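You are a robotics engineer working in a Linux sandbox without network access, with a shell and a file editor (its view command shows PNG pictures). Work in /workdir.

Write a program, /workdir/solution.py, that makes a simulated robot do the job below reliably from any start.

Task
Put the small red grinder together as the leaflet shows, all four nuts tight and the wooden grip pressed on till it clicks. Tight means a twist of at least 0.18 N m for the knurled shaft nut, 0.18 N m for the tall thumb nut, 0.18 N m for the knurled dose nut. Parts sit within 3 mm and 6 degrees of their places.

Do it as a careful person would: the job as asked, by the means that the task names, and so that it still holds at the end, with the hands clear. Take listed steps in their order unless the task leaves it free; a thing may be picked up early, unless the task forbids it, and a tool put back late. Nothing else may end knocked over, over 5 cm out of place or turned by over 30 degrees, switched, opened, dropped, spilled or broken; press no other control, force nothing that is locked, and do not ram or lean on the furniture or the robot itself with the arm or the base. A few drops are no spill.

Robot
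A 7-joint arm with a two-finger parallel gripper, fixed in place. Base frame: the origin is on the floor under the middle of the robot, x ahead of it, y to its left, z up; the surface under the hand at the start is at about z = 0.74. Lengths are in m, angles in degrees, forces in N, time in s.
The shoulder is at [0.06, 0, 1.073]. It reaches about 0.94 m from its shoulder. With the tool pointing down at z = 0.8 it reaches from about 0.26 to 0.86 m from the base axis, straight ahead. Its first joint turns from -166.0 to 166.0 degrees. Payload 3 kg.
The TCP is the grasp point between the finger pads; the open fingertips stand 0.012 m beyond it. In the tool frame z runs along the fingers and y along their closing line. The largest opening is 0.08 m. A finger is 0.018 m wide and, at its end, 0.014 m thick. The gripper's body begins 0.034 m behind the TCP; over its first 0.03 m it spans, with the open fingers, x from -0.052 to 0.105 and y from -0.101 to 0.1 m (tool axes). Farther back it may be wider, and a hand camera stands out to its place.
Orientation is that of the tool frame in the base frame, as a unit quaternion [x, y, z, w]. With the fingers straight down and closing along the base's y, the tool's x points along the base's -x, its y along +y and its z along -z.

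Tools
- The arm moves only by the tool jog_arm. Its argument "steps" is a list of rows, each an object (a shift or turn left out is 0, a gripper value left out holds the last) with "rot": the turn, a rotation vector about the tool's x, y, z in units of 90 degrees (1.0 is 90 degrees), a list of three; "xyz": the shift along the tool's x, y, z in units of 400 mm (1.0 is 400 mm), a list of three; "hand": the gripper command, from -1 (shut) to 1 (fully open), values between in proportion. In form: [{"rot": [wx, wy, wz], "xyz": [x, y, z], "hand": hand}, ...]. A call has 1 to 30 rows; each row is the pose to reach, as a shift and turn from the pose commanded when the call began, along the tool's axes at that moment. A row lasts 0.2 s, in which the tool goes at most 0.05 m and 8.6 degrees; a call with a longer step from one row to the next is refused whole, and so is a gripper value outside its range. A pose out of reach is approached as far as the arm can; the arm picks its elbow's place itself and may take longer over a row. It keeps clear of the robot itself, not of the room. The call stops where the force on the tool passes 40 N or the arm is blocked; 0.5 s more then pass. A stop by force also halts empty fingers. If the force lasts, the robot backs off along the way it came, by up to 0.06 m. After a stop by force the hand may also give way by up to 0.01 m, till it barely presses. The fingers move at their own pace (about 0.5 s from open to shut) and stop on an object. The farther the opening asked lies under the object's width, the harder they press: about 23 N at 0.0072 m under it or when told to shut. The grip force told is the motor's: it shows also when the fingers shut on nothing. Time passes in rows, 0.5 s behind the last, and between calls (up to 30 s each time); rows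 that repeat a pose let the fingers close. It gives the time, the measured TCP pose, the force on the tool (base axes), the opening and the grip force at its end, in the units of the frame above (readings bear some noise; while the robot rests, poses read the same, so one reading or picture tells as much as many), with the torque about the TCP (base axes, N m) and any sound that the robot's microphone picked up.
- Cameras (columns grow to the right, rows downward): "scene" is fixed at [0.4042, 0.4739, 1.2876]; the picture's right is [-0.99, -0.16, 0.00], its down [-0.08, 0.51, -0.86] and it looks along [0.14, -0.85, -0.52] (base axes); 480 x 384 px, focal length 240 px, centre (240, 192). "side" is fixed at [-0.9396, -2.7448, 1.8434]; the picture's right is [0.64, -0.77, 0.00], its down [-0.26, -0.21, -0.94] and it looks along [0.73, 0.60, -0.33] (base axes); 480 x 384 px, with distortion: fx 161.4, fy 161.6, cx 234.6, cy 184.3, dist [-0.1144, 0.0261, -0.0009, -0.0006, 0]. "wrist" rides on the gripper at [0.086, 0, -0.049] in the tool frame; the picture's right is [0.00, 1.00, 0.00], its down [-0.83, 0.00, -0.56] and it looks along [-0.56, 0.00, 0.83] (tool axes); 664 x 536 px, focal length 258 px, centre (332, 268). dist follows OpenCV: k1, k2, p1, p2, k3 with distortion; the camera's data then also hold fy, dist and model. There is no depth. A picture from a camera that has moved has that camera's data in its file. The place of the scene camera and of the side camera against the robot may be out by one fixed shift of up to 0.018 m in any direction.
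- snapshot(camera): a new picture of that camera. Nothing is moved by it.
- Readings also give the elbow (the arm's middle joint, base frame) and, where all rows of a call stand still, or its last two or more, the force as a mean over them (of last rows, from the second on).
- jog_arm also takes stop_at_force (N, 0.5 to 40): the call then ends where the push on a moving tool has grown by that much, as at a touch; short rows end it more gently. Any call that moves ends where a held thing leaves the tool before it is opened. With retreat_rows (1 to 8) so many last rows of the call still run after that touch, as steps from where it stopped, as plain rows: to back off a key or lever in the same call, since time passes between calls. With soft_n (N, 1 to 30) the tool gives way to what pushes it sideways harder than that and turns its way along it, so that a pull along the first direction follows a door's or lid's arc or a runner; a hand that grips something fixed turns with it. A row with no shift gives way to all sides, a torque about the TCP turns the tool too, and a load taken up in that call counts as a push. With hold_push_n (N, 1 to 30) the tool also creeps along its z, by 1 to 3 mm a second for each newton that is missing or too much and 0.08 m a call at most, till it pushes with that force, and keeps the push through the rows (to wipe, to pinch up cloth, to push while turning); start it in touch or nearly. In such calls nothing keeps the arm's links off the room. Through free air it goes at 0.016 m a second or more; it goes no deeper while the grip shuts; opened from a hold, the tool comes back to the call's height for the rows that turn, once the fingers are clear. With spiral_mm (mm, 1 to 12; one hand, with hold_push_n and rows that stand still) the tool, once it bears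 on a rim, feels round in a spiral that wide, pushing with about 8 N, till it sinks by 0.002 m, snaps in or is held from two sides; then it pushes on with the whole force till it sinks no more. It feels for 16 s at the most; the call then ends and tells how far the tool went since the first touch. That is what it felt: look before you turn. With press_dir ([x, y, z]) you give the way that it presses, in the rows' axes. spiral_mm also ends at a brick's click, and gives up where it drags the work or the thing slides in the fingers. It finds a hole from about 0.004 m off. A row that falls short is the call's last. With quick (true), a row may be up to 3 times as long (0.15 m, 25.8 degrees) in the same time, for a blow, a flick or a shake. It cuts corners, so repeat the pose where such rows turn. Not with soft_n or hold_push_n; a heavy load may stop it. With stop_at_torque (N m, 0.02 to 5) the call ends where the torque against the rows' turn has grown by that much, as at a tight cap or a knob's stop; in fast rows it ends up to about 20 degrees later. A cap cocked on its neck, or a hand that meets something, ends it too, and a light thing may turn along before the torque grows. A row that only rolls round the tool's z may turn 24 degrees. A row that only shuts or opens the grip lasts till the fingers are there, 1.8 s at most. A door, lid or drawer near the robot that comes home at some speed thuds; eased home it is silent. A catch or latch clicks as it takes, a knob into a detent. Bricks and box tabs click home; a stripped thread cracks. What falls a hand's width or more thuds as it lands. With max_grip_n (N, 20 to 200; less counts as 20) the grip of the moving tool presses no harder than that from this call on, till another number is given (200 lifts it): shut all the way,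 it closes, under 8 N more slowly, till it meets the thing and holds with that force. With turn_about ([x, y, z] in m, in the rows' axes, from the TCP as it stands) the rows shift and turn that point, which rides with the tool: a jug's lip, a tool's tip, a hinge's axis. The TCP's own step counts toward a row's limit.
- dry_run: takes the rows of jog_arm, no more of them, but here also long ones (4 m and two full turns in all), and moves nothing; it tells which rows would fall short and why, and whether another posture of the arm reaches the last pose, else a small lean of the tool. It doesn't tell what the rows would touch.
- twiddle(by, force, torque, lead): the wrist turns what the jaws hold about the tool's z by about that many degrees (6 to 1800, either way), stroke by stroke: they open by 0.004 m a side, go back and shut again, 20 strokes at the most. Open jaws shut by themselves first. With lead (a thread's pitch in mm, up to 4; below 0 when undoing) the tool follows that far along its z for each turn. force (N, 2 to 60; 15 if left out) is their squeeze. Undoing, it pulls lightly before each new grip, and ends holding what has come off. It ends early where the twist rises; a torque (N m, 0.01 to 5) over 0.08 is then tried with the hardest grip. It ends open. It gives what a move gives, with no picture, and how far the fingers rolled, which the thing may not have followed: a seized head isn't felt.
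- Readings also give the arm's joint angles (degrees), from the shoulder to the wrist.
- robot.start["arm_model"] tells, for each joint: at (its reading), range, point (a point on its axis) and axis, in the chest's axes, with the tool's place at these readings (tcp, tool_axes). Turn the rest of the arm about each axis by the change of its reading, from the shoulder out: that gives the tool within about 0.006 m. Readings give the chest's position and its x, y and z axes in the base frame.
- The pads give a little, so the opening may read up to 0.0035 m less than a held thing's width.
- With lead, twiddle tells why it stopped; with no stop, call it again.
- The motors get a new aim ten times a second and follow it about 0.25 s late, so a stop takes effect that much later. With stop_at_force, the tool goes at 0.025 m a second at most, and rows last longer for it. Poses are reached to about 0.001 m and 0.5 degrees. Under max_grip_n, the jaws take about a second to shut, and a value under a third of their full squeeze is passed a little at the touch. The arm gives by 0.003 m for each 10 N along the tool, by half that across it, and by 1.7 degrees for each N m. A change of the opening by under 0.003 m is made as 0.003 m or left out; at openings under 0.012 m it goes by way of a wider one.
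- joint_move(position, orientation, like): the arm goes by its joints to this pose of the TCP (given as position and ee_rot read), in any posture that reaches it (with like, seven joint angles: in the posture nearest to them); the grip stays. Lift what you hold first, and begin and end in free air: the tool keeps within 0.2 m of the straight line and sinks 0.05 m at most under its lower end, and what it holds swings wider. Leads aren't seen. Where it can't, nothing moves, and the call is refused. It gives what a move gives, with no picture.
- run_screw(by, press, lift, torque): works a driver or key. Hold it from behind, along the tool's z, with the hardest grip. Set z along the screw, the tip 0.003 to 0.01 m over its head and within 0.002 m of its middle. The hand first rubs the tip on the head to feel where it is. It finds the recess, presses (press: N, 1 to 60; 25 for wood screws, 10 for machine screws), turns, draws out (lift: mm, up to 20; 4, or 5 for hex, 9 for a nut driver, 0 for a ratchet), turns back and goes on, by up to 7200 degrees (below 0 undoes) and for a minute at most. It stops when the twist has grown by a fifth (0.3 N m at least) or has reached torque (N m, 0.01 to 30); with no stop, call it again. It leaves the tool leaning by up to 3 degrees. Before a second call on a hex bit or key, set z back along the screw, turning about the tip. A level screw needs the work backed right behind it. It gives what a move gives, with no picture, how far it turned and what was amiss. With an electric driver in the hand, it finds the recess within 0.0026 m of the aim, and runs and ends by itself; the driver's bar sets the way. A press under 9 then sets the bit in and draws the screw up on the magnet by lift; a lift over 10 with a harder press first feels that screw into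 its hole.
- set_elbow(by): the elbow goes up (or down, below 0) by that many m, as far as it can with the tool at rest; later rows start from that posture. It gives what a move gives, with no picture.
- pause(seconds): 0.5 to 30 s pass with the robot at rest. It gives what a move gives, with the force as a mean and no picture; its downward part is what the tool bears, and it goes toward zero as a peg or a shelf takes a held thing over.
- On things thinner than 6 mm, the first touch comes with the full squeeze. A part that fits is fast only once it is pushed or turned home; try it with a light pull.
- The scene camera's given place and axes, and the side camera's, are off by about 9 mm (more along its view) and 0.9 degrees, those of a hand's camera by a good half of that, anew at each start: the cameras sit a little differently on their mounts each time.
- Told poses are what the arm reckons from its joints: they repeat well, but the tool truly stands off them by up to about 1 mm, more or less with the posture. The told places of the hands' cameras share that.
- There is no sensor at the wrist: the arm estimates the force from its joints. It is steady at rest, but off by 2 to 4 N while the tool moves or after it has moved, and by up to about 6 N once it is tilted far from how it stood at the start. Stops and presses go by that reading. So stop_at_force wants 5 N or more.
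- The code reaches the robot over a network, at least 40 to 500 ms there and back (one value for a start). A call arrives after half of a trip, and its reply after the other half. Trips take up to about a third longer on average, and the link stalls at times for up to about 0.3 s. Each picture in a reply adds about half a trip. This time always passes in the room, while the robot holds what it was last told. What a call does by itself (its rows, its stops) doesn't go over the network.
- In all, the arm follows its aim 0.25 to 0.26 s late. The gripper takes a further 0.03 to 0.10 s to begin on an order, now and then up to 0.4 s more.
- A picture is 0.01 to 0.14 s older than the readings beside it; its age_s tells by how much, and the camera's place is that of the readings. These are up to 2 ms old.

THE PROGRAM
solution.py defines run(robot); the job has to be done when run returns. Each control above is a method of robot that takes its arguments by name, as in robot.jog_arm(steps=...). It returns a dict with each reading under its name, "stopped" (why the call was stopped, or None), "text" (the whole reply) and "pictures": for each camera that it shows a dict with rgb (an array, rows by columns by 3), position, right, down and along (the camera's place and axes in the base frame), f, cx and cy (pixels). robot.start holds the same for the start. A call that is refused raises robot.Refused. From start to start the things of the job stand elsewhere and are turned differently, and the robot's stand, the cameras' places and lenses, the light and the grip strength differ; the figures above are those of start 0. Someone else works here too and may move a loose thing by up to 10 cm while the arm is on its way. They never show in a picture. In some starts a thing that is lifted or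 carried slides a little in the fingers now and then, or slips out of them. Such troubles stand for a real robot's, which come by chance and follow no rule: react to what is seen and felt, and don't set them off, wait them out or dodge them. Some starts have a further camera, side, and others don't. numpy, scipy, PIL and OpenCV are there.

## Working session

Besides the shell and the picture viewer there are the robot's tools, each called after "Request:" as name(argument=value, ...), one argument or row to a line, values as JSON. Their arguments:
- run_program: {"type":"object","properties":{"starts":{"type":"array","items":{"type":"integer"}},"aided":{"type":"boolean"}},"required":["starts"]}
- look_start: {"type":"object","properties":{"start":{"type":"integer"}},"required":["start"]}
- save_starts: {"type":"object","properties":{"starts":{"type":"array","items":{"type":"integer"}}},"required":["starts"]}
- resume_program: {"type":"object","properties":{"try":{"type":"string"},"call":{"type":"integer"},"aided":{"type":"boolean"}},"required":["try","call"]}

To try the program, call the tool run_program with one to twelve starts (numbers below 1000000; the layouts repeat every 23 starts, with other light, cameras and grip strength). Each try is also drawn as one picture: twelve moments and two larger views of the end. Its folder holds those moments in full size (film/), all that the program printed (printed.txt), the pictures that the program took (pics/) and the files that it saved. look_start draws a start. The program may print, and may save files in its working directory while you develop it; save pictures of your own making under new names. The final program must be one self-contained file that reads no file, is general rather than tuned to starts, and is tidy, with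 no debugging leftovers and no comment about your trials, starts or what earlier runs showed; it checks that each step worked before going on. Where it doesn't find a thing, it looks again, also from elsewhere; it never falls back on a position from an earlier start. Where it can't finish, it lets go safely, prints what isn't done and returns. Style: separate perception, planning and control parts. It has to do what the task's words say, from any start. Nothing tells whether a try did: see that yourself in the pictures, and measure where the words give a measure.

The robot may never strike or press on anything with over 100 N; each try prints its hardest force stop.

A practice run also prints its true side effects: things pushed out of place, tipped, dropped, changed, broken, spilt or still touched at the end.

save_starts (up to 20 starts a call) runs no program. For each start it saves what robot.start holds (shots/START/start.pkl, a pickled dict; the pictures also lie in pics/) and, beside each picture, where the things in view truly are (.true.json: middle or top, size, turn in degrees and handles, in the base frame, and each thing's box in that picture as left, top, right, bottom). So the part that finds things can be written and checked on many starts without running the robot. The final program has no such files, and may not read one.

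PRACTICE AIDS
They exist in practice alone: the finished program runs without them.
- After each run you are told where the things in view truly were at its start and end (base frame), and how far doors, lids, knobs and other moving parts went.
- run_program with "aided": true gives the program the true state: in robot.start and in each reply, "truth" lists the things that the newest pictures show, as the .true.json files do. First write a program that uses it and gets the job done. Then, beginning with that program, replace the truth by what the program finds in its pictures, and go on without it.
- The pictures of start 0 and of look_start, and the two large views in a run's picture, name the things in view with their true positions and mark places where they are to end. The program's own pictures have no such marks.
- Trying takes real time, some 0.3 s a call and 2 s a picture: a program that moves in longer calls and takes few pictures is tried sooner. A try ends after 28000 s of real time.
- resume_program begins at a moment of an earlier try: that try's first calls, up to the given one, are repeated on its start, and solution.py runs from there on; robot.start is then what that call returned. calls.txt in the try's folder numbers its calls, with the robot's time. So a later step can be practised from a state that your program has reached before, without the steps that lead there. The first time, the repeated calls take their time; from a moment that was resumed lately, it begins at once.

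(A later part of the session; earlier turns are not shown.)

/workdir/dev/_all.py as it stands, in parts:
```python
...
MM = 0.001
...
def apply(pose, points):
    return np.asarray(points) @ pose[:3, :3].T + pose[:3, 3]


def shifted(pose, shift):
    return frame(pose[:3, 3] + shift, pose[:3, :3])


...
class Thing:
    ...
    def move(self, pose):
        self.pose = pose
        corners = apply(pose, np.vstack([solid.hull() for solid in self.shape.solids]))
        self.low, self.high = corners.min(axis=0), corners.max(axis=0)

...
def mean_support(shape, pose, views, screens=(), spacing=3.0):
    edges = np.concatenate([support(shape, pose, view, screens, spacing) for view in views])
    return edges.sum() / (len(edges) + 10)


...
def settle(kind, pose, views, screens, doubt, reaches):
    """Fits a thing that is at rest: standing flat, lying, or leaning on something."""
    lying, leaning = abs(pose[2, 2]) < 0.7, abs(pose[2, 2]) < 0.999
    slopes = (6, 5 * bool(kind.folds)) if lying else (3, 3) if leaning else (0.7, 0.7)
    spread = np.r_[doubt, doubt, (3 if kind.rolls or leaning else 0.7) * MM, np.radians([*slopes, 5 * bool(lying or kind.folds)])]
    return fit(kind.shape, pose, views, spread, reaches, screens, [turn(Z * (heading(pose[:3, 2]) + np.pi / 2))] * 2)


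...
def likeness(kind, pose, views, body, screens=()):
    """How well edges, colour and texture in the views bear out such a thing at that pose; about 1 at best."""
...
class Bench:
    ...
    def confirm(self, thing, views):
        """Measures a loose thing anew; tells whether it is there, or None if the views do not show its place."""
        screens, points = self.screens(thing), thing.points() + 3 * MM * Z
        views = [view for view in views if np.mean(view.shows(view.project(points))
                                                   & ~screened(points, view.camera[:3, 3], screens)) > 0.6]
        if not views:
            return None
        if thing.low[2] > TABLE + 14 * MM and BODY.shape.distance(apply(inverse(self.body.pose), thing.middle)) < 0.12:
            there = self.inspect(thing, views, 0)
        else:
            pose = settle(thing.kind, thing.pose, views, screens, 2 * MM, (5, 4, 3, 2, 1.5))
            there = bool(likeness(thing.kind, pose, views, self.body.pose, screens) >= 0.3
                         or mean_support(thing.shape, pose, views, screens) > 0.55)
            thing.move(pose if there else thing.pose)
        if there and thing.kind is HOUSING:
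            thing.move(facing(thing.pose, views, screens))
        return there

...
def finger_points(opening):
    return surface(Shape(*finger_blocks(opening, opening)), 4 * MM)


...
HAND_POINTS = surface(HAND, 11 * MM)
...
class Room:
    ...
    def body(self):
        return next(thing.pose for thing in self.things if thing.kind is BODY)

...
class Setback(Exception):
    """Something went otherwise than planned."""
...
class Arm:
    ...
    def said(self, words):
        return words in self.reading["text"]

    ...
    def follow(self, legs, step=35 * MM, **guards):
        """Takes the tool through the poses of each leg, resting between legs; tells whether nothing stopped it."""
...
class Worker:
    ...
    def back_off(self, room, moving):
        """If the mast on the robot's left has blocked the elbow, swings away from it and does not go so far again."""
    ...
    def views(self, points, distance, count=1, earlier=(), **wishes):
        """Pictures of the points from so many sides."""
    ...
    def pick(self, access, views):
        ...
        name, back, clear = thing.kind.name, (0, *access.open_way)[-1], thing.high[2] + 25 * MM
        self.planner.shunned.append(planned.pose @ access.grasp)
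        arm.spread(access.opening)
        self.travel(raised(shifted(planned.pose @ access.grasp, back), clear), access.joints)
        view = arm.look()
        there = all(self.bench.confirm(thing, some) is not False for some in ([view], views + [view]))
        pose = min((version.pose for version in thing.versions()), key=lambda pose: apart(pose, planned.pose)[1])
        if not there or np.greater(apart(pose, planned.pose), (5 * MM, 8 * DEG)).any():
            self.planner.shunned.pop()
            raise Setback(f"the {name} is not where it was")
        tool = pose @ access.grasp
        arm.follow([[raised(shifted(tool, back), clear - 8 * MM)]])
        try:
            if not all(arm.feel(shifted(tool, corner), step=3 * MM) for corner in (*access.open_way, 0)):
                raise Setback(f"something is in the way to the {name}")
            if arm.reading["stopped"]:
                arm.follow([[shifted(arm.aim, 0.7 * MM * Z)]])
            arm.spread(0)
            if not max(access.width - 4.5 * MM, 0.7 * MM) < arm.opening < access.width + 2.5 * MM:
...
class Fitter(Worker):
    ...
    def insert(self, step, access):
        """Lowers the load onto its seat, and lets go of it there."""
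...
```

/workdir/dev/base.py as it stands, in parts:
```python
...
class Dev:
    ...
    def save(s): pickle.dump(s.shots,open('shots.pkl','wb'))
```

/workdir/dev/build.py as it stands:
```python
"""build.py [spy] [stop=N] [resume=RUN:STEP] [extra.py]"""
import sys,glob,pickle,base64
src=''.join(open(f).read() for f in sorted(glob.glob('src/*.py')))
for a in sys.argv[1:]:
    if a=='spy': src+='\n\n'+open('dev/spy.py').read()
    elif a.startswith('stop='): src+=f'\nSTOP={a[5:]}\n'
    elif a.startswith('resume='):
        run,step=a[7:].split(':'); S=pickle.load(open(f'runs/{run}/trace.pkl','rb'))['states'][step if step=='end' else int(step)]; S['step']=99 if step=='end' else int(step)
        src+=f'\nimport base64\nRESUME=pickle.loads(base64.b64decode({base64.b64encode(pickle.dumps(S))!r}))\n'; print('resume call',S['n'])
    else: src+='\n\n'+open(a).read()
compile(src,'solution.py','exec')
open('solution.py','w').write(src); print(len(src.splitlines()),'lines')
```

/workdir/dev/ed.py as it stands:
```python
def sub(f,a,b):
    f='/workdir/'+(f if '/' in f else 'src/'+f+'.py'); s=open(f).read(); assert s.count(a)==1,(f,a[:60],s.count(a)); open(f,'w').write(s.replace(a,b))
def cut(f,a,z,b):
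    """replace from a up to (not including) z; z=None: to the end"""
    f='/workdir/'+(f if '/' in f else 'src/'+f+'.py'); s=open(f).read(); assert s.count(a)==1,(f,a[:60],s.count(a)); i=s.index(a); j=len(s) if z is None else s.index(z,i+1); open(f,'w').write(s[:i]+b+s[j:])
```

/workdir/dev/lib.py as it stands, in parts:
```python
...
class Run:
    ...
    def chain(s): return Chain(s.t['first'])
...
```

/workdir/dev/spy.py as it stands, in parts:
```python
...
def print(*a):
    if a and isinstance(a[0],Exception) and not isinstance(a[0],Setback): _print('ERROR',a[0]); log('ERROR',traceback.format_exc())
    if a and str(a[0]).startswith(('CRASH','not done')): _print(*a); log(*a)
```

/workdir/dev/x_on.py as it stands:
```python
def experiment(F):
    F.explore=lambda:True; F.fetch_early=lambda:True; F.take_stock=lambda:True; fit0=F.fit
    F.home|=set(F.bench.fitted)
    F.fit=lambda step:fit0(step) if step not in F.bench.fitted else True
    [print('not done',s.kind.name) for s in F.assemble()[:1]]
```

View /workdir/v/a.png

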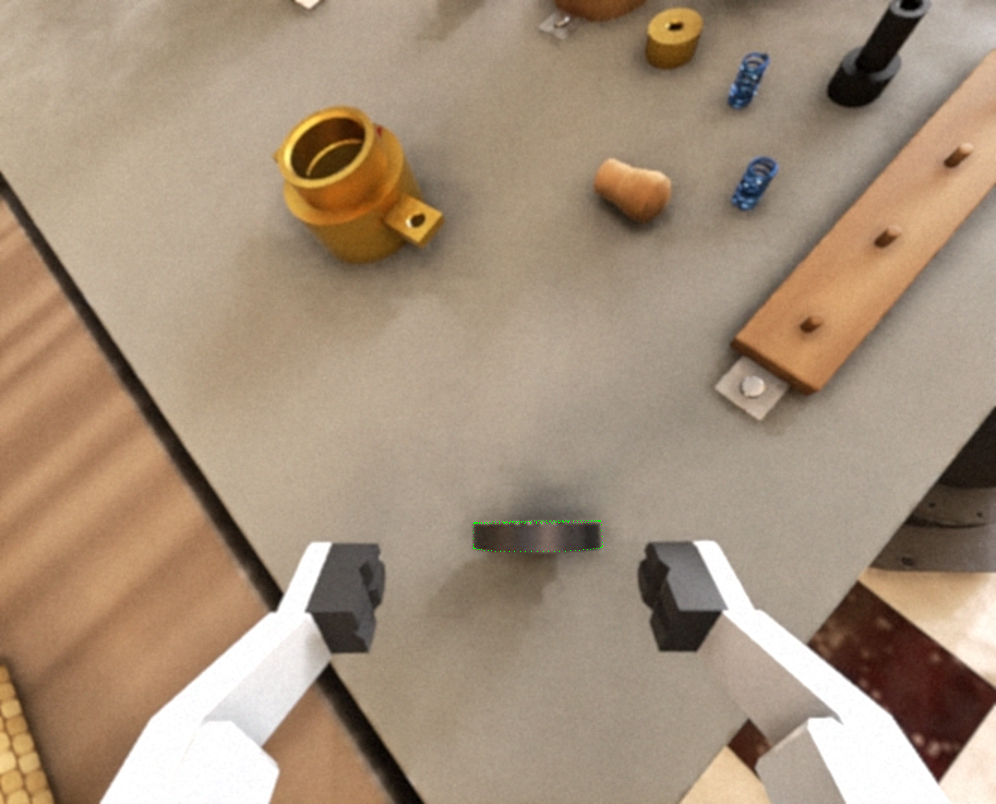

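```bash
cd /workdir && python3 - <<'E'
import sys; sys.path.insert(0,'dev')
from ed import sub
sub('d_know','''            pose = settle(thing.kind, thing.pose, views, screens, 2 * MM, (5, 4, 3, 2, 1.5))
            there = bool(likeness(thing.kind, pose, views, self.body.pose, screens) >= 0.3
                         or mean_support(thing.shape, pose, views, screens) > 0.55)
            thing.move(pose if there else thing.pose)
''','''            pose = settle(thing.kind, thing.pose, views, screens, 2 * MM, (5, 4, 3, 2, 1.5))
            refined = (likeness(thing.kind, pose, views, self.body.pose, screens) >= 0.3
                       or mean_support(thing.shape, pose, views, screens) > 0.55)
            there = bool(refined or likeness(thing.kind, thing.pose, views, self.body.pose, screens) >= 0.35)
            thing.move(pose if refined else thing.pose)
''')
sub('h_hand','''            self.planner.shunned.pop()
            raise Setback(f"the {name} is not where it was")
''','''            if there:
                self.planner.shunned.pop()
            raise Setback(f"the {name} is not where it was")
''')
E
python3 dev/build.py spy resume=033_start163:end dev/x_on.py
```

```text
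resume call 698
3041 lines
```

Request:
resume_program(
  try="033_start163",
  call=698,
  aided=true,
)

```text
start 163: the program ran to its end; ended at 3984 s after 935 calls; force stops 0; side effects: none; picture: runs/035_start163/film.png
truly, at the start (base frame, m): burr carrier middle [0.465, 0.543, 0.747], turned -65.0 degrees; burr ring middle [0.179, 0.741, 0.744], turned 167.0 degrees; burr housing middle [0.066, 0.78, 0.765], turned 52.0 degrees; amber hopper middle [0.333, 0.612, 0.789], turned -111.0 degrees; finger guard middle [0.211, 0.531, 0.778], turned 122.0 degrees; large hopper lid middle [0.551, 0.386, 0.755], turned 54.0 degrees; doser star middle [0.413, 0.324, 0.75], turned -8.0 degrees; dose plate middle [0.503, 0.222, 0.747], turned 162.0 degrees; doser sweeper middle [0.562, 0.177, 0.746], turned 44.0 degrees; doser glass middle [0.638, 0.259, 0.779], turned -113.0 degrees; small doser lid middle [0.629, 0.051, 0.755], turned 68.0 degrees; grounds tray middle [0.345, 0.152, 0.748], turned -127.0 degrees; knurled shaft nut middle [0.16, 0.586, 0.747], turned 160.0 degrees; tall thumb nut middle [0.282, 0.707, 0.753], turned -1.0 degrees; tall thumb nut middle [0.103, 0.497, 0.759], turned 63.0 degrees; knurled dose nut middle [0.143, 0.329, 0.749], turned 5.0 degrees
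truly, at the end (base frame, m): burr housing middle [0.357, 0.457, 0.912], turned -45.0 degrees; amber hopper middle [0.357, 0.457, 0.973], turned 100.0 degrees; large hopper lid middle [0.357, 0.456, 1.031], turned 2.0 degrees; doser star middle [0.278, 0.377, 0.85], turned -165.0 degrees; dose plate middle [0.278, 0.377, 0.867], turned -53.0 degrees; doser glass middle [0.276, 0.375, 0.879], turned -44.0 degrees; small doser lid middle [0.278, 0.377, 0.927], turned 103.0 degrees; grounds tray middle [0.261, 0.359, 0.764], turned -45.0 degrees; tall thumb nut middle [0.395, 0.418, 0.932], turned 11.0 degrees; tall thumb nut middle [0.319, 0.494, 0.932], turned 172.0 degrees; wooden lever grip middle [0.341, 0.313, 0.849], turned -33.0 degrees
```

```bash
cd /workdir; cat runs/035_start163/printed.txt | head; grep -c "robot's body" runs/035_start163/log.txt; grep -E "SETBACK|RESULT.*False|hardest" runs/035_start163/log.txt | cut -c1-160; grep -n "robot's body" -A3 runs/035_start163/log.txt | sed -e 's/  */ /g' | cut -c1-200 | head
```

```text
0
 SETBACK the finger guard has slipped
hardest [9]
```

```bash
cd /workdir && cat > dev/x_mast.py <<'E'
def experiment(F):
    b=F.bench; arm=F.arm
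    pts=apply(b.body.pose,np.array([[184,-500,25],[184,-480,25],[164,-500,45]])*MM)
    b.missing=[]
    for i in range(3):
        try:
            goal=shifted(arm.aim,0.03*Z)
            print('go',arm.follow([[goal]],5*MM,stop_at_force=12),arm.reading['stopped'])
            if arm.said("near the robot's body"):
                F.back_off(F.room,np.vstack([HAND_POINTS,finger_points(0.063)])); print('backed',np.degrees(arm.joints).round(),np.degrees(arm.chain.high[0]),arm.reading['stopped']); break
        except Setback as s: print(s)
    print(len(F.views(pts,0.2,2)),np.degrees(arm.joints).round())
E
python3 dev/build.py spy resume=033_start163:end dev/x_mast.py
```

```text
resume call 698
3048 lines
```

Request:
resume_program(
  try="033_start163",
  call=698,
  aided=true,
)

```text
start 163: the program ran to its end; ended at 1569 s after 10 calls; force stops 0; side effects: none; picture: runs/036_start163/film.png
truly, at the start (base frame, m): burr carrier middle [0.465, 0.543, 0.747], turned -65.0 degrees; burr ring middle [0.179, 0.741, 0.744], turned 167.0 degrees; burr housing middle [0.066, 0.78, 0.765], turned 52.0 degrees; amber hopper middle [0.333, 0.612, 0.789], turned -111.0 degrees; finger guard middle [0.211, 0.531, 0.778], turned 122.0 degrees; large hopper lid middle [0.551, 0.386, 0.755], turned 54.0 degrees; doser star middle [0.413, 0.324, 0.75], turned -8.0 degrees; dose plate middle [0.503, 0.222, 0.747], turned 162.0 degrees; doser sweeper middle [0.562, 0.177, 0.746], turned 44.0 degrees; doser glass middle [0.638, 0.259, 0.779], turned -113.0 degrees; small doser lid middle [0.629, 0.051, 0.755], turned 68.0 degrees; grounds tray middle [0.345, 0.152, 0.748], turned -127.0 degrees; knurled shaft nut middle [0.16, 0.586, 0.747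], turned 160.0 degrees; tall thumb nut middle [0.282, 0.707, 0.753], turned -1.0 degrees; tall thumb nut middle [0.103, 0.497, 0.759], turned 63.0 degrees; knurled dose nut middle [0.143, 0.329, 0.749], turned 5.0 degrees
truly, at the end (base frame, m): burr carrier middle [0.357, 0.458, 0.892], turned -164.0 degrees; burr ring middle [-0.127, 0.68, 0.765], turned 90.0 degrees; coil spring middle [0.11, 0.554, 0.751], turned -53.0 degrees; coil spring middle [0.039, 0.564, 0.751], turned 145.0 degrees; burr housing middle [0.066, 0.78, 0.765], turned 52.0 degrees; amber hopper middle [0.479, 0.057, 0.789], turned 85.0 degrees; finger guard middle [0.211, 0.531, 0.778], turned 122.0 degrees; large hopper lid middle [0.551, 0.386, 0.755], turned 54.0 degrees; doser star middle [0.413, 0.324, 0.75], turned -8.0 degrees; dose plate middle [0.503, 0.222, 0.747], turned 162.0 degrees; doser sweeper middle [0.562, 0.177, 0.746], turned 44.0 degrees; doser glass middle [0.638, 0.259, 0.779], turned -113.0 degrees; small doser lid middle [0.629, 0.051, 0.755], turned 68.0 degrees; grounds tray middle [0.345, 0.152, 0.748], turned -127.0 degrees; knurled shaft nut middle [0.16, 0.586, 0.747], turned 160.0 degrees; tall thumb nut middle [0.282, 0.707, 0.753], turned -1.0 degrees
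```

```bash
cd /workdir && cat runs/036_start163/printed.txt | cut -c1-200; sed -e 's/  */ /g' runs/036_start163/log.txt | cut -c1-170 | head -14; timeout 500 python3 dev/t_plan.py 1 2 4 5 11 2>&1 | cut -c1-150
```

```text
 #700 jog_[7, 12] t1549 [ 204.4 -499.6 313.5] l66 F[-1.9 -0.1 0.1] o62.8 g0 q[109 50 24 61 -73 113 -47] stopped in row 3: the arm was blocked (arm near the robot's body);
 #701 jog_[30, 12] t1556 [ 84.2 -417.8 313.7] l66 F[-2. -1.1 0.5] o62.8 g0 q[100 49 19 62 -70 111 -47]
 #702 jog_[11] t1559 [ 160.1 -471.1 152.8] l0 F[ 1.2 -0.6 0.1] o62.8 g0 q[ 66 47 46 91 -39 58 -56]
 #703 set_[0.03] t1561 [ 160.2 -471.1 153.1] l0 F[0.1 1.4 0.2] o62.8 g0 q[ 87 38 18 93 -14 52 -69]
 #705 snap
 #706 jog_[23] t1568 [ 177.9 -497.8 155.8] l12 F[-0.2 -0.2 1.7] o62.8 g0 q[106 40 -4 86 17 57 72]
 #708 snap
hardest [10]
1
  106s
  early dose plate(aside): c1.1 lean0 o7 45s
  thumb nut(aside): 2.7 [c0.8 lean10 o7|c0.1 lean10 o7 dz-0] 23s
2
  38s
  thumb nut(aside): 7.4 [c4.3 lean60 o7|c1.6 lean30 o7 dz-0] 5s
4
  41s
  thumb nut: 10.8 [c6.2 lean28 o3|c4.1 lean60 o7 dz0] 3s
  thumb nut(aside): 0.5 [c0.4 lean8 o7|c0.1 lean8 o7 dz-0] 7s
5
  56s
  thumb nut(aside): 3.7 [c0.9 lean19 o7|c0.3 lean15 o7 dz-0] 14s
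  wooden grip(aside): 1.7 [c0.2 lean7 o7|c0.0 lean0 o7 dz-0] 8s
11
  41s
  grounds tray(aside): 3.5 [c3.0 lean15 o7S|c0.3 lean15 o7 dz-0] 6s
```

```bash
cd /workdir && python3 dev/build.py && cp solution.py dev/clean_037.py; df -h /workdir | tail -1; python3 -m pyflakes solution.py 2>&1 | head
```

```text
2919 lines
/dev/vda        252G  7.2G   75G   9% /
python3.13: No module named pyflakes
```

Request:
run_program(
  starts=[174,176,177,178,179,180,181,182,183,198,213,185],
)

```text
start 174: the program ran to its end; ended at 2689 s after 962 calls; force stops 0; side effects: none; picture: runs/037_start174/film.png
truly, at the start (base frame, m): burr carrier middle [0.17, 0.802, 0.747], turned -37.0 degrees; burr ring middle [0.066, 0.52, 0.744], turned 141.0 degrees; burr housing middle [0.04, 0.687, 0.765], turned 133.0 degrees; amber hopper middle [0.407, 0.588, 0.789], turned -175.0 degrees; finger guard middle [0.26, 0.735, 0.778], turned -107.0 degrees; large hopper lid middle [0.485, 0.383, 0.755], turned 56.0 degrees; doser star middle [0.619, 0.324, 0.75], turned -47.0 degrees; dose plate middle [0.531, 0.207, 0.747], turned -60.0 degrees; doser sweeper middle [0.414, 0.097, 0.746], turned 86.0 degrees; doser glass middle [0.684, 0.227, 0.779], turned 48.0 degrees; small doser lid middle [0.528, 0.059, 0.755], turned 31.0 degrees; grounds tray middle [0.312, 0.21, 0.748], turned -49.0 degrees; knurled shaft nut middle [-0.083, 0.696, 0.747], turned 127.0 degrees; tall thumb nut middle [0.243, 0.546, 0.753], turned 56.0 degrees; tall thumb nut middle [0.131, 0.437, 0.752], turned -52.0 degrees; knurled dose nut middle [0.658, 0.136, 0.749], turned 160.0 degrees
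truly, at the end (base frame, m): coil spring middle [0.396, 0.418, 0.896], turned 15.0 degrees; burr housing middle [0.358, 0.456, 0.912], turned -45.0 degrees; amber hopper middle [0.358, 0.456, 0.973], turned -110.0 degrees; large hopper lid middle [0.359, 0.456, 1.031], turned 1.0 degrees; doser glass middle [0.277, 0.376, 0.879], turned -44.0 degrees; small doser lid middle [0.278, 0.377, 0.927], turned 56.0 degrees; grounds tray middle [0.261, 0.359, 0.764], turned 135.0 degrees; tall thumb nut middle [0.319, 0.494, 0.932], turned 60.0 degrees; tall thumb nut middle [0.395, 0.418, 0.932], turned -12.0 degrees; wooden lever grip middle [0.342, 0.313, 0.849], turned -61.0 degrees
the spring is not where it was
something is not where it was
the spring is not where it was
the spring is not where it was

start 176: the program ran to its end; ended at 2303 s after 839 calls; force stops 0; side effects: none; picture: runs/037_start176/film.png
truly, at the start (base frame, m): burr carrier middle [0.303, 0.747, 0.747], turned -18.0 degrees; burr ring middle [0.228, 0.252, 0.744], turned 117.0 degrees; coil spring middle [0.129, 0.449, 0.751], turned 38.0 degrees; coil spring middle [0.195, 0.761, 0.751], turned -152.0 degrees; burr housing middle [0.154, 0.66, 0.765], turned -55.0 degrees; amber hopper middle [0.305, 0.579, 0.789], turned 60.0 degrees; finger guard middle [0.017, 0.756, 0.778], turned 170.0 degrees; large hopper lid middle [0.532, 0.361, 0.755], turned -47.0 degrees; doser star middle [0.494, 0.538, 0.75], turned -105.0 degrees; dose plate middle [0.426, 0.274, 0.747], turned -116.0 degrees; doser sweeper middle [0.417, 0.103, 0.746], turned 48.0 degrees; doser glass middle [0.616, 0.213, 0.779], turned -24.0 degrees; small doser lid middle [0.577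, 0.076, 0.755], turned -131.0 degrees; grounds tray middle [0.334, 0.186, 0.748], turned -43.0 degrees; knurled shaft nut middle [0.102, 0.817, 0.747], turned -179.0 degrees; tall thumb nut middle [0.034, 0.575, 0.753], turned -161.0 degrees
truly, at the end (base frame, m): coil spring middle [0.395, 0.418, 0.896], turned -178.0 degrees; burr housing middle [0.357, 0.457, 0.912], turned -45.0 degrees; amber hopper middle [0.357, 0.457, 0.973], turned 75.0 degrees; large hopper lid middle [0.357, 0.456, 1.031], turned -72.0 degrees; doser star middle [0.278, 0.376, 0.85], turned 135.0 degrees; dose plate middle [0.278, 0.377, 0.867], turned 39.0 degrees; doser glass middle [0.276, 0.375, 0.879], turned -43.0 degrees; small doser lid middle [0.278, 0.377, 0.927], turned -116.0 degrees; grounds tray middle [0.261, 0.359, 0.764], turned 135.0 degrees; tall thumb nut middle [0.395, 0.418, 0.932], turned 7.0 degrees; wooden lever grip middle [0.341, 0.313, 0.849], turned -61.0 degrees

start 177: the program ran to its end; ended at 2304 s after 911 calls; force stops 0; side effects: none; picture: runs/037_start177/film.png
truly, at the start (base frame, m): burr carrier middle [0.785, -0.042, 0.747], turned 180.0 degrees; burr ring middle [0.529, 0.246, 0.744], turned 156.0 degrees; coil spring middle [0.478, 0.159, 0.751], turned -46.0 degrees; burr housing middle [0.636, 0.386, 0.765], turned -89.0 degrees; amber hopper middle [0.398, 0.01, 0.789], turned -100.0 degrees; finger guard middle [0.74, 0.455, 0.778], turned -148.0 degrees; large hopper lid middle [0.67, -0.167, 0.755], turned -86.0 degrees; doser star middle [0.539, -0.137, 0.75], turned -87.0 degrees; dose plate middle [0.461, -0.273, 0.747], turned -108.0 degrees; doser sweeper middle [0.514, -0.394, 0.746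], turned 37.0 degrees; doser glass middle [0.673, -0.304, 0.779], turned -163.0 degrees; small doser lid middle [0.401, -0.417, 0.755], turned 154.0 degrees; grounds tray middle [0.42, -0.156, 0.748], turned 102.0 degrees; tall thumb nut middle [0.471, 0.345, 0.753], turned 68.0 degrees; knurled dose nut middle [0.62, -0.398, 0.749], turned -53.0 degrees; wooden lever grip middle [0.784, 0.149, 0.751], turned 159.0 degrees
truly, at the end (base frame, m): coil spring middle [0.625, 0.074, 0.896], turned -35.0 degrees; burr housing middle [0.625, 0.02, 0.912], turned -91.0 degrees; amber hopper middle [0.625, 0.02, 0.973], turned -49.0 degrees; large hopper lid middle [0.625, 0.02, 1.031], turned -125.0 degrees; dose plate middle [0.513, 0.019, 0.867], turned 36.0 degrees; doser glass middle [0.511, 0.019, 0.879], turned -91.0 degrees; small doser lid middle [0.513, 0.019, 0.927], turned -175.0 degrees; grounds tray middle [0.488, 0.019, 0.764], turned 90.0 degrees; tall thumb nut middle [0.625, -0.034, 0.932], turned -41.0 degrees; tall thumb nut middle [0.625, 0.074, 0.932], turned 44.0 degrees; wooden lever grip middle [0.513, -0.07, 0.849], turned -81.0 degrees
truly, parts that move: brown carton back top flap turns from 90 (shut) to 0 (open) degrees: 0 at the start, 0 to 0 on the way, 0 at the end
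the doser star does not sit right
the grounds tray has slipped

start 178: the program ran to its end; ended at 2512 s after 950 calls; force stops 0; side effects: none; picture: runs/037_start178/film.png
truly, at the start (base frame, m): burr carrier middle [0.655, 0.364, 0.747], turned -79.0 degrees; burr ring middle [0.19, 0.481, 0.744], turned -108.0 degrees; coil spring middle [0.146, 0.304, 0.751], turned 20.0 degrees; coil spring middle [0.148, 0.436, 0.751], turned -13.0 degrees; burr housing middle [0.299, 0.613, 0.765], turned 169.0 degrees; amber hopper middle [0.519, 0.468, 0.789], turned -124.0 degrees; finger guard middle [0.266, 0.387, 0.778], turned 145.0 degrees; large hopper lid middle [0.754, 0.138, 0.755], turned -30.0 degrees; doser star middle [0.746, 0.307, 0.75], turned -126.0 degrees; dose plate middle [0.686, 0.013, 0.747], turned -134.0 degrees; doser sweeper middle [0.814, -0.053, 0.746], turned -49.0 degrees; doser glass middle [0.866, 0.057, 0.779], turned -61.0 degrees; small doser lid middle [0.718, -0.179, 0.755], turned 35.0 degrees; grounds tray middle [0.567, 0.056, 0.748], turned 134.0 degrees; knurled shaft nut middle [0.3, 0.318, 0.747], turned -57.0 degrees; tall thumb nut middle [0.349, 0.175, 0.753], turned 123.0 degrees
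truly, at the end (base frame, m): burr housing middle [0.569, 0.244, 0.912], turned -45.0 degrees; amber hopper middle [0.57, 0.245, 0.973], turned -148.0 degrees; large hopper lid middle [0.57, 0.245, 1.031], turned -95.0 degrees; doser star middle [0.49, 0.164, 0.85], turned 75.0 degrees; dose plate middle [0.49, 0.165, 0.867], turned 88.0 degrees; doser glass middle [0.489, 0.164, 0.879], turned -45.0 degrees; small doser lid middle [0.491, 0.165, 0.927], turned 60.0 degrees; grounds tray middle [0.472, 0.148, 0.764], turned 135.0 degrees; tall thumb nut middle [0.607, 0.206, 0.932], turned 3.0 degrees; tall thumb nut middle [0.531, 0.282, 0.932], turned 78.0 degrees; wooden lever grip middle [0.554, 0.101, 0.849], turned -53.0 degrees
something is not where it was
the burr carrier has slipped

start 179: the program ran to its end; ended at 2637 s after 885 calls; force stops 0; side effects: none; picture: runs/037_start179/film.png
truly, at the start (base frame, m): burr carrier middle [0.466, 0.563, 0.747], turned -86.0 degrees; burr ring middle [0.151, 0.449, 0.744], turned 120.0 degrees; burr housing middle [0.016, 0.763, 0.765], turned -99.0 degrees; amber hopper middle [0.198, 0.572, 0.79], turned -172.0 degrees; finger guard middle [0.238, 0.738, 0.778], turned 147.0 degrees; large hopper lid middle [0.439, 0.276, 0.755], turned -35.0 degrees; doser star middle [0.447, 0.09, 0.75], turned 30.0 degrees; dose plate middle [0.522, 0.177, 0.747], turned 156.0 degrees; doser sweeper middle [0.626, 0.078, 0.746], turned -134.0 degrees; doser glass middle [0.653, 0.203, 0.779], turned -35.0 degrees; small doser lid middle [0.539, -0.015, 0.755], turned 84.0 degrees; grounds tray middle [0.332, 0.182, 0.748], turned -45.0 degrees; knurled shaft nut middle [0.037,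 0.592, 0.747], turned 173.0 degrees; tall thumb nut middle [0.103, 0.359, 0.753], turned 146.0 degrees; tall thumb nut middle [0.316, 0.255, 0.751], turned -25.0 degrees; knurled dose nut middle [0.254, 0.234, 0.749], turned 77.0 degrees
truly, at the end (base frame, m): coil spring middle [0.396, 0.418, 0.896], turned -94.0 degrees; burr housing middle [0.357, 0.456, 0.912], turned -45.0 degrees; amber hopper middle [0.357, 0.456, 0.973], turned 162.0 degrees; large hopper lid middle [0.358, 0.456, 1.031], turned 50.0 degrees; doser glass middle [0.276, 0.375, 0.879], turned -45.0 degrees; small doser lid middle [0.278, 0.376, 0.927], turned 110.0 degrees; grounds tray middle [0.261, 0.359, 0.764], turned 135.0 degrees; tall thumb nut middle [0.395, 0.418, 0.932], turned 21.0 degrees; tall thumb nut middle [0.319, 0.494, 0.932], turned 106.0 degrees; wooden lever grip middle [0.341, 0.313, 0.849], turned -33.0 degrees

start 180: the program ran to its end; ended at 2628 s after 920 calls; force stops 0; side effects: none; picture: runs/037_start180/film.png
truly, at the start (base frame, m): burr carrier middle [0.468, -0.237, 0.747], turned 14.0 degrees; burr ring middle [0.712, -0.385, 0.744], turned 134.0 degrees; coil spring middle [0.682, -0.25, 0.751], turned 139.0 degrees; coil spring middle [0.519, -0.3, 0.751], turned -162.0 degrees; burr housing middle [0.665, 0.07, 0.765], turned 20.0 degrees; amber hopper middle [0.615, -0.457, 0.789], turned -78.0 degrees; finger guard middle [0.792, -0.326, 0.778], turned 142.0 degrees; large hopper lid middle [0.335, -0.609, 0.755], turned -138.0 degrees; doser star middle [0.264, -0.51, 0.75], turned -59.0 degrees; dose plate middle [0.314, -0.244, 0.747], turned -115.0 degrees; doser sweeper middle [0.017, -0.597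, 0.746], turned 121.0 degrees; doser glass middle [0.202, -0.735, 0.779], turned -170.0 degrees; small doser lid middle [0.109, -0.551, 0.755], turned 57.0 degrees; grounds tray middle [0.179, -0.413, 0.748], turned -130.0 degrees; knurled shaft nut middle [0.667, -0.07, 0.747], turned 74.0 degrees; tall thumb nut middle [0.77, -0.133, 0.753], turned 27.0 degrees
truly, at the end (base frame, m): burr carrier middle [0.458, -0.427, 0.892], turned 106.0 degrees; burr ring middle [0.456, -0.427, 0.897], turned -141.0 degrees; coil spring middle [0.419, -0.466, 0.896], turned 124.0 degrees; coil spring middle [0.494, -0.389, 0.896], turned -36.0 degrees; burr housing middle [0.456, -0.428, 0.912], turned -135.0 degrees; amber hopper middle [0.456, -0.429, 0.973], turned -42.0 degrees; finger guard middle [0.456, -0.429, 0.975], turned 145.0 degrees; large hopper lid middle [0.456, -0.43, 1.031], turned 167.0 degrees; doser star middle [0.377, -0.349, 0.85], turned 106.0 degrees; dose plate middle [0.378, -0.349, 0.867], turned 23.0 degrees; doser sweeper middle [0.377, -0.348, 0.88], turned -135.0 degrees; doser glass middle [0.375, -0.347, 0.879], turned -136.0 degrees; small doser lid middle [0.377, -0.349, 0.927], turned 92.0 degrees; grounds tray middle [0.36, -0.33, 0.764], turned -135.0 degrees; tall thumb nut middle [0.418, -0.466, 0.932], turned -74.0 degrees; tall thumb nut middle [0.494, -0.39, 0.932], turned -64.0 degrees
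something is not where it was

start 181: the program ran to its end; ended at 2441 s after 816 calls; force stops 0; side effects: none; picture: runs/037_start181/film.png
truly, at the start (base frame, m): burr carrier middle [0.646, 0.396, 0.747], turned -127.0 degrees; burr ring middle [0.54, 0.014, 0.744], turned 31.0 degrees; coil spring middle [0.513, 0.25, 0.751], turned -27.0 degrees; coil spring middle [0.584, 0.074, 0.751], turned 82.0 degrees; burr housing middle [0.697, 0.264, 0.765], turned 165.0 degrees; amber hopper middle [0.893, 0.103, 0.789], turned 15.0 degrees; finger guard middle [0.744, 0.444, 0.778], turned 47.0 degrees; large hopper lid middle [0.849, -0.23, 0.755], turned 5.0 degrees; doser star middle [0.7, -0.178, 0.75], turned -85.0 degrees; dose plate middle [0.729, -0.273, 0.747], turned -92.0 degrees; doser sweeper middle [0.587, -0.134, 0.746], turned -177.0 degrees; doser glass middle [0.749, -0.477, 0.779], turned 108.0 degrees; small doser lid middle [0.623, -0.454, 0.755], turned -154.0 degrees; grounds tray middle [0.58, -0.21, 0.748], turned -90.0 degrees; knurled shaft nut middle [0.627, 0.108, 0.747], turned 92.0 degrees; tall thumb nut middle [0.726, 0.17, 0.753], turned -68.0 degrees
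truly, at the end (base frame, m): coil spring middle [0.775, -0.084, 0.896], turned -18.0 degrees; coil spring middle [0.776, 0.024, 0.896], turned 52.0 degrees; burr housing middle [0.775, -0.03, 0.912], turned -91.0 degrees; amber hopper middle [0.776, -0.03, 0.973], turned 25.0 degrees; large hopper lid middle [0.776, -0.03, 1.031], turned -16.0 degrees; dose plate middle [0.663, -0.03, 0.867], turned 98.0 degrees; doser glass middle [0.661, -0.03, 0.879], turned -91.0 degrees; small doser lid middle [0.663, -0.03, 0.927], turned -124.0 degrees; grounds tray middle [0.638, -0.03, 0.764], turned -90.0 degrees; tall thumb nut middle [0.775, -0.084, 0.932], turned -90.0 degrees; tall thumb nut middle [0.775, 0.024, 0.932], turned 64.0 degrees; wooden lever grip middle [0.663, -0.12, 0.849], turned -83.0 degrees

start 182: the program ran to its end; ended at 2234 s after 860 calls; force stops 0; side effects: none; picture: runs/037_start182/film.png
truly, at the start (base frame, m): burr carrier middle [0.444, 0.662, 0.747], turned 14.0 degrees; burr ring middle [0.099, 0.723, 0.744], turned -120.0 degrees; coil spring middle [0.266, 0.485, 0.751], turned 127.0 degrees; burr housing middle [0.22, 0.591, 0.765], turned -73.0 degrees; amber hopper middle [0.416, 0.483, 0.79], turned -171.0 degrees; finger guard middle [0.33, 0.69, 0.778], turned 99.0 degrees; large hopper lid middle [0.7, 0.261, 0.755], turned -51.0 degrees; doser star middle [0.632, 0.488, 0.75], turned 152.0 degrees; dose plate middle [0.634, 0.14, 0.747], turned 162.0 degrees; doser sweeper middle [0.731, -0.01, 0.746], turned -28.0 degrees; doser glass middle [0.86, 0.131, 0.779], turned -106.0 degrees; small doser lid middle [0.644, -0.052, 0.755], turned -53.0 degrees; grounds tray middle [0.467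, 0.136, 0.748], turned -152.0 degrees; knurled shaft nut middle [0.187, 0.776, 0.747], turned 101.0 degrees; tall thumb nut middle [0.328, 0.167, 0.752], turned 51.0 degrees; tall thumb nut middle [0.293, 0.353, 0.753], turned 42.0 degrees
truly, at the end (base frame, m): burr housing middle [0.499, 0.385, 0.912], turned -45.0 degrees; amber hopper middle [0.499, 0.386, 0.973], turned 112.0 degrees; large hopper lid middle [0.499, 0.386, 1.031], turned 24.0 degrees; doser star middle [0.419, 0.307, 0.85], turned -106.0 degrees; doser glass middle [0.418, 0.305, 0.879], turned -47.0 degrees; small doser lid middle [0.42, 0.307, 0.927], turned -8.0 degrees; grounds tray middle [0.401, 0.289, 0.764], turned 135.0 degrees; tall thumb nut middle [0.537, 0.347, 0.932], turned 62.0 degrees; tall thumb nut middle [0.46, 0.424, 0.932], turned 80.0 degrees; wooden lever grip middle [0.483, 0.243, 0.849], turned -1.0 degrees
the burr ring is not where it was
something is not where it was

start 183: the program ran to its end; ended at 2726 s after 918 calls; force stops 0; side effects: none; picture: runs/037_start183/film.png
truly, at the start (base frame, m): burr carrier middle [0.628, 0.426, 0.747], turned -77.0 degrees; burr ring middle [0.392, 0.276, 0.744], turned -154.0 degrees; burr housing middle [0.255, 0.559, 0.765], turned 138.0 degrees; amber hopper middle [0.449, 0.407, 0.792], turned -45.0 degrees; finger guard middle [0.543, 0.488, 0.778], turned -129.0 degrees; large hopper lid middle [0.761, 0.132, 0.755], turned -56.0 degrees; doser star middle [0.642, 0.071, 0.75], turned -34.0 degrees; dose plate middle [0.743, -0.02, 0.747], turned -148.0 degrees; doser sweeper middle [0.881, -0.21, 0.746], turned -43.0 degrees; doser glass middle [0.884, 0.041, 0.779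], turned 158.0 degrees; small doser lid middle [0.691, -0.155, 0.755], turned -119.0 degrees; grounds tray middle [0.579, -0.054, 0.748], turned -49.0 degrees; knurled shaft nut middle [0.437, 0.589, 0.747], turned 54.0 degrees; tall thumb nut middle [0.362, 0.339, 0.753], turned 62.0 degrees; tall thumb nut middle [0.408, 0.028, 0.753], turned 4.0 degrees; knurled dose nut middle [0.734, -0.274, 0.749], turned 137.0 degrees
truly, at the end (base frame, m): burr housing middle [0.57, 0.245, 0.912], turned -45.0 degrees; amber hopper middle [0.57, 0.245, 0.973], turned -69.0 degrees; large hopper lid middle [0.57, 0.245, 1.031], turned -101.0 degrees; doser star middle [0.49, 0.165, 0.85], turned -105.0 degrees; dose plate middle [0.49, 0.165, 0.867], turned 53.0 degrees; doser glass middle [0.489, 0.163, 0.879], turned -45.0 degrees; small doser lid middle [0.491, 0.165, 0.927], turned -104.0 degrees; grounds tray middle [0.472, 0.148, 0.764], turned -45.0 degrees; tall thumb nut middle [0.607, 0.206, 0.932], turned -40.0 degrees; tall thumb nut middle [0.531, 0.282, 0.932], turned -30.0 degrees; wooden lever grip middle [0.554, 0.101, 0.849], turned -17.0 degrees
truly, parts that move: brown carton back top flap turns from 90 (shut) to 0 (open) degrees: 0 at the start, 0 to 0 on the way, 0 at the end; brown carton front top flap turns from 90 (shut) to 0 (open) degrees: 0 at the start, 0 to 0 on the way, 0 at the end
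the arm was stopped on its way

start 198: the program ran to its end; ended at 2423 s after 872 calls; force stops 0; side effects: none; picture: runs/037_start198/film.png
truly, at the start (base frame, m): burr carrier middle [0.412, 0.499, 0.747], turned 99.0 degrees; burr ring middle [0.295, 0.562, 0.744], turned 47.0 degrees; coil spring middle [0.314, 0.495, 0.751], turned 131.0 degrees; burr housing middle [0.301, 0.707, 0.765], turned -42.0 degrees; amber hopper middle [0.535, 0.614, 0.789], turned -55.0 degrees; finger guard middle [0.459, 0.759, 0.778], turned -65.0 degrees; large hopper lid middle [0.685, 0.544, 0.755], turned 59.0 degrees; doser star middle [0.867, 0.082, 0.75], turned -135.0 degrees; dose plate middle [0.75, 0.201, 0.747], turned -30.0 degrees; doser sweeper middle [0.849, 0.19, 0.746], turned 46.0 degrees; doser glass middle [0.669, 0.055, 0.779], turned -48.0 degrees; small doser lid middle [0.706, 0.307, 0.755], turned -34.0 degrees; grounds tray middle [0.57, 0.248, 0.748], turned -46.0 degrees; knurled shaft nut middle [0.115, 0.705, 0.747], turned -103.0 degrees; tall thumb nut middle [0.327, 0.549, 0.753], turned -125.0 degrees; tall thumb nut middle [0.387, 0.586, 0.753], turned 15.0 degrees
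truly, at the end (base frame, m): coil spring middle [0.531, 0.494, 0.896], turned 126.0 degrees; burr housing middle [0.57, 0.456, 0.912], turned -45.0 degrees; amber hopper middle [0.57, 0.456, 0.973], turned -101.0 degrees; large hopper lid middle [0.57, 0.456, 1.031], turned -45.0 degrees; doser glass middle [0.488, 0.375, 0.879], turned -43.0 degrees; small doser lid middle [0.49, 0.376, 0.927], turned -29.0 degrees; grounds tray middle [0.472, 0.36, 0.764], turned -45.0 degrees; tall thumb nut middle [0.531, 0.494, 0.932], turned 121.0 degrees; wooden lever grip middle [0.554, 0.313, 0.849], turned -33.0 degrees
the hopper is not where it was
something is not where it was

start 213: the program ran to its end; ended at 2474 s after 930 calls; force stops 0; side effects: none; picture: runs/037_start213/film.png
truly, at the start (base frame, m): burr carrier middle [0.482, 0.058, 0.747], turned 43.0 degrees; burr ring middle [0.519, 0.474, 0.744], turned -26.0 degrees; coil spring middle [0.575, 0.364, 0.751], turned -16.0 degrees; coil spring middle [0.711, 0.181, 0.751], turned -145.0 degrees; burr housing middle [0.778, 0.456, 0.765], turned -179.0 degrees; amber hopper middle [0.811, 0.161, 0.789], turned -2.0 degrees; finger guard middle [0.792, 0.321, 0.778], turned 42.0 degrees; large hopper lid middle [0.867, -0.014, 0.755], turned 104.0 degrees; doser star middle [0.672, -0.137, 0.75], turned -63.0 degrees; dose plate middle [0.471, -0.255, 0.747], turned -6.0 degrees; doser sweeper middle [0.778, -0.125, 0.746], turned -161.0 degrees; doser glass middle [0.765, -0.296, 0.779], turned 137.0 degrees; small doser lid middle [0.565, -0.308, 0.755], turned 6.0 degrees; grounds tray middle [0.532, -0.145, 0.748], turned -101.0 degrees; knurled shaft nut middle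 [0.689, 0.264, 0.747], turned 117.0 degrees; tall thumb nut middle [0.511, 0.443, 0.755], turned -45.0 degrees
truly, at the end (base frame, m): coil spring middle [0.726, -0.034, 0.896], turned -48.0 degrees; coil spring middle [0.725, 0.075, 0.896], turned -175.0 degrees; burr housing middle [0.726, 0.02, 0.912], turned -90.0 degrees; amber hopper middle [0.726, 0.02, 0.973], turned -151.0 degrees; large hopper lid middle [0.726, 0.02, 1.031], turned -26.0 degrees; dose plate middle [0.614, 0.02, 0.867], turned 137.0 degrees; doser glass middle [0.611, 0.02, 0.879], turned -89.0 degrees; small doser lid middle [0.613, 0.019, 0.927], turned 46.0 degrees; grounds tray middle [0.589, 0.019, 0.764], turned -90.0 degrees; tall thumb nut middle [0.725, -0.034, 0.932], turned -83.0 degrees; tall thumb nut middle [0.725, 0.074, 0.932], turned 107.0 degrees; wooden lever grip middle [0.613, -0.07, 0.849], turned -85.0 degrees
the hopper is not where it was
something is not where it was

start 185: the program ran to its end; ended at 2239 s after 872 calls; force stops 0; side effects: none; picture: runs/037_start185/film.png
truly, at the start (base frame, m): burr carrier middle [0.497, 0.696, 0.747], turned -40.0 degrees; burr ring middle [0.309, 0.453, 0.744], turned 27.0 degrees; burr housing middle [0.229, 0.678, 0.765], turned -153.0 degrees; amber hopper middle [0.39, 0.554, 0.789], turned 46.0 degrees; finger guard middle [0.211, 0.818, 0.778], turned 54.0 degrees; large hopper lid middle [0.67, 0.395, 0.755], turned -46.0 degrees; doser star middle [0.54, 0.068, 0.75], turned 124.0 degrees; dose plate middle [0.565, 0.608, 0.747], turned 1.0 degrees; doser sweeper middle [0.596, 0.252, 0.746], turned -161.0 degrees; doser glass middle [0.742, 0.297, 0.779], turned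 -37.0 degrees; small doser lid middle [0.681, 0.1, 0.755], turned -134.0 degrees; grounds tray middle [0.487, 0.183, 0.748], turned 137.0 degrees; knurled shaft nut middle [0.011, 0.626, 0.747], turned -139.0 degrees; tall thumb nut middle [0.107, 0.467, 0.753], turned 23.0 degrees; tall thumb nut middle [0.244, 0.463, 0.753], turned 147.0 degrees; knurled dose nut middle [0.718, 0.004, 0.749], turned -174.0 degrees
truly, at the end (base frame, m): burr housing middle [0.499, 0.457, 0.912], turned -45.0 degrees; amber hopper middle [0.499, 0.457, 0.973], turned 31.0 degrees; finger guard middle [0.499, 0.456, 0.975], turned 58.0 degrees; large hopper lid middle [0.499, 0.456, 1.031], turned -52.0 degrees; doser star middle [0.419, 0.377, 0.85], turned -105.0 degrees; dose plate middle [0.42, 0.376, 0.867], turned -9.0 degrees; doser glass middle [0.418, 0.376, 0.879], turned -45.0 degrees; small doser lid middle [0.42, 0.377, 0.927], turned -89.0 degrees; grounds tray middle [0.403, 0.359, 0.764], turned 135.0 degrees; tall thumb nut middle [0.537, 0.418, 0.932], turned -10.0 degrees; tall thumb nut middle [0.46, 0.494, 0.932], turned 29.0 degrees; wooden lever grip middle [0.483, 0.313, 0.849], turned -46.0 degrees
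```

```bash
cd /workdir; cmp solution.py dev/clean_037.py && echo same; for d in runs/037_*; do echo "$d: $(tr '\n' '|' < $d/printed.txt)"; done; head -5 runs/037_start183/calls.txt; python3 - <<'E'
from PIL import Image, ImageDraw
import glob
fs=sorted(glob.glob('runs/037_*'))
W=Image.new('RGB',(4*480,3*384))
for i,d in enumerate(fs):
    f=sorted(glob.glob(d+'/film/*.png'))[-1]; im=Image.open(f).convert('RGB').resize((480,384)); ImageDraw.Draw(im).text((5,5),d[-3:],fill=(255,255,0))
    W.paste(im,(i%4*480,i//4*384))
W.save('v/a.png')
W=Image.new('RGB',(4*480,3*388))
for i,d in enumerate(fs):
    p=sorted(glob.glob(d+'/pics/*_wrist.png'),key=lambda f:int(f.split('/')[-1].split('_')[0]))
    im=Image.open(p[-1]).convert('RGB').resize((480,388)); ImageDraw.Draw(im).text((5,5),d[-3:],fill=(255,255,0))
    W.paste(im,(i%4*480,i//4*388))
W.save('v/b.png')
E
```

```text
same
runs/037_start174: the spring is not where it was|something is not where it was|the spring is not where it was|the spring is not where it was|
runs/037_start176: 
runs/037_start177: the doser star does not sit right|the grounds tray has slipped|
runs/037_start178: something is not where it was|the burr carrier has slipped|
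runs/037_start179: 
runs/037_start180: something is not where it was|
runs/037_start181: 
runs/037_start182: the burr ring is not where it was|something is not where it was|
runs/037_start183: the arm was stopped on its way|
runs/037_start185: 
runs/037_start198: the hopper is not where it was|something is not where it was|
runs/037_start213: the hopper is not where it was|something is not where it was|
1 2.3 s jog_arm
2 3.5 s pause
3 3.8 s snapshot
4 7.4 s jog_arm
5 8.7 s pause
```

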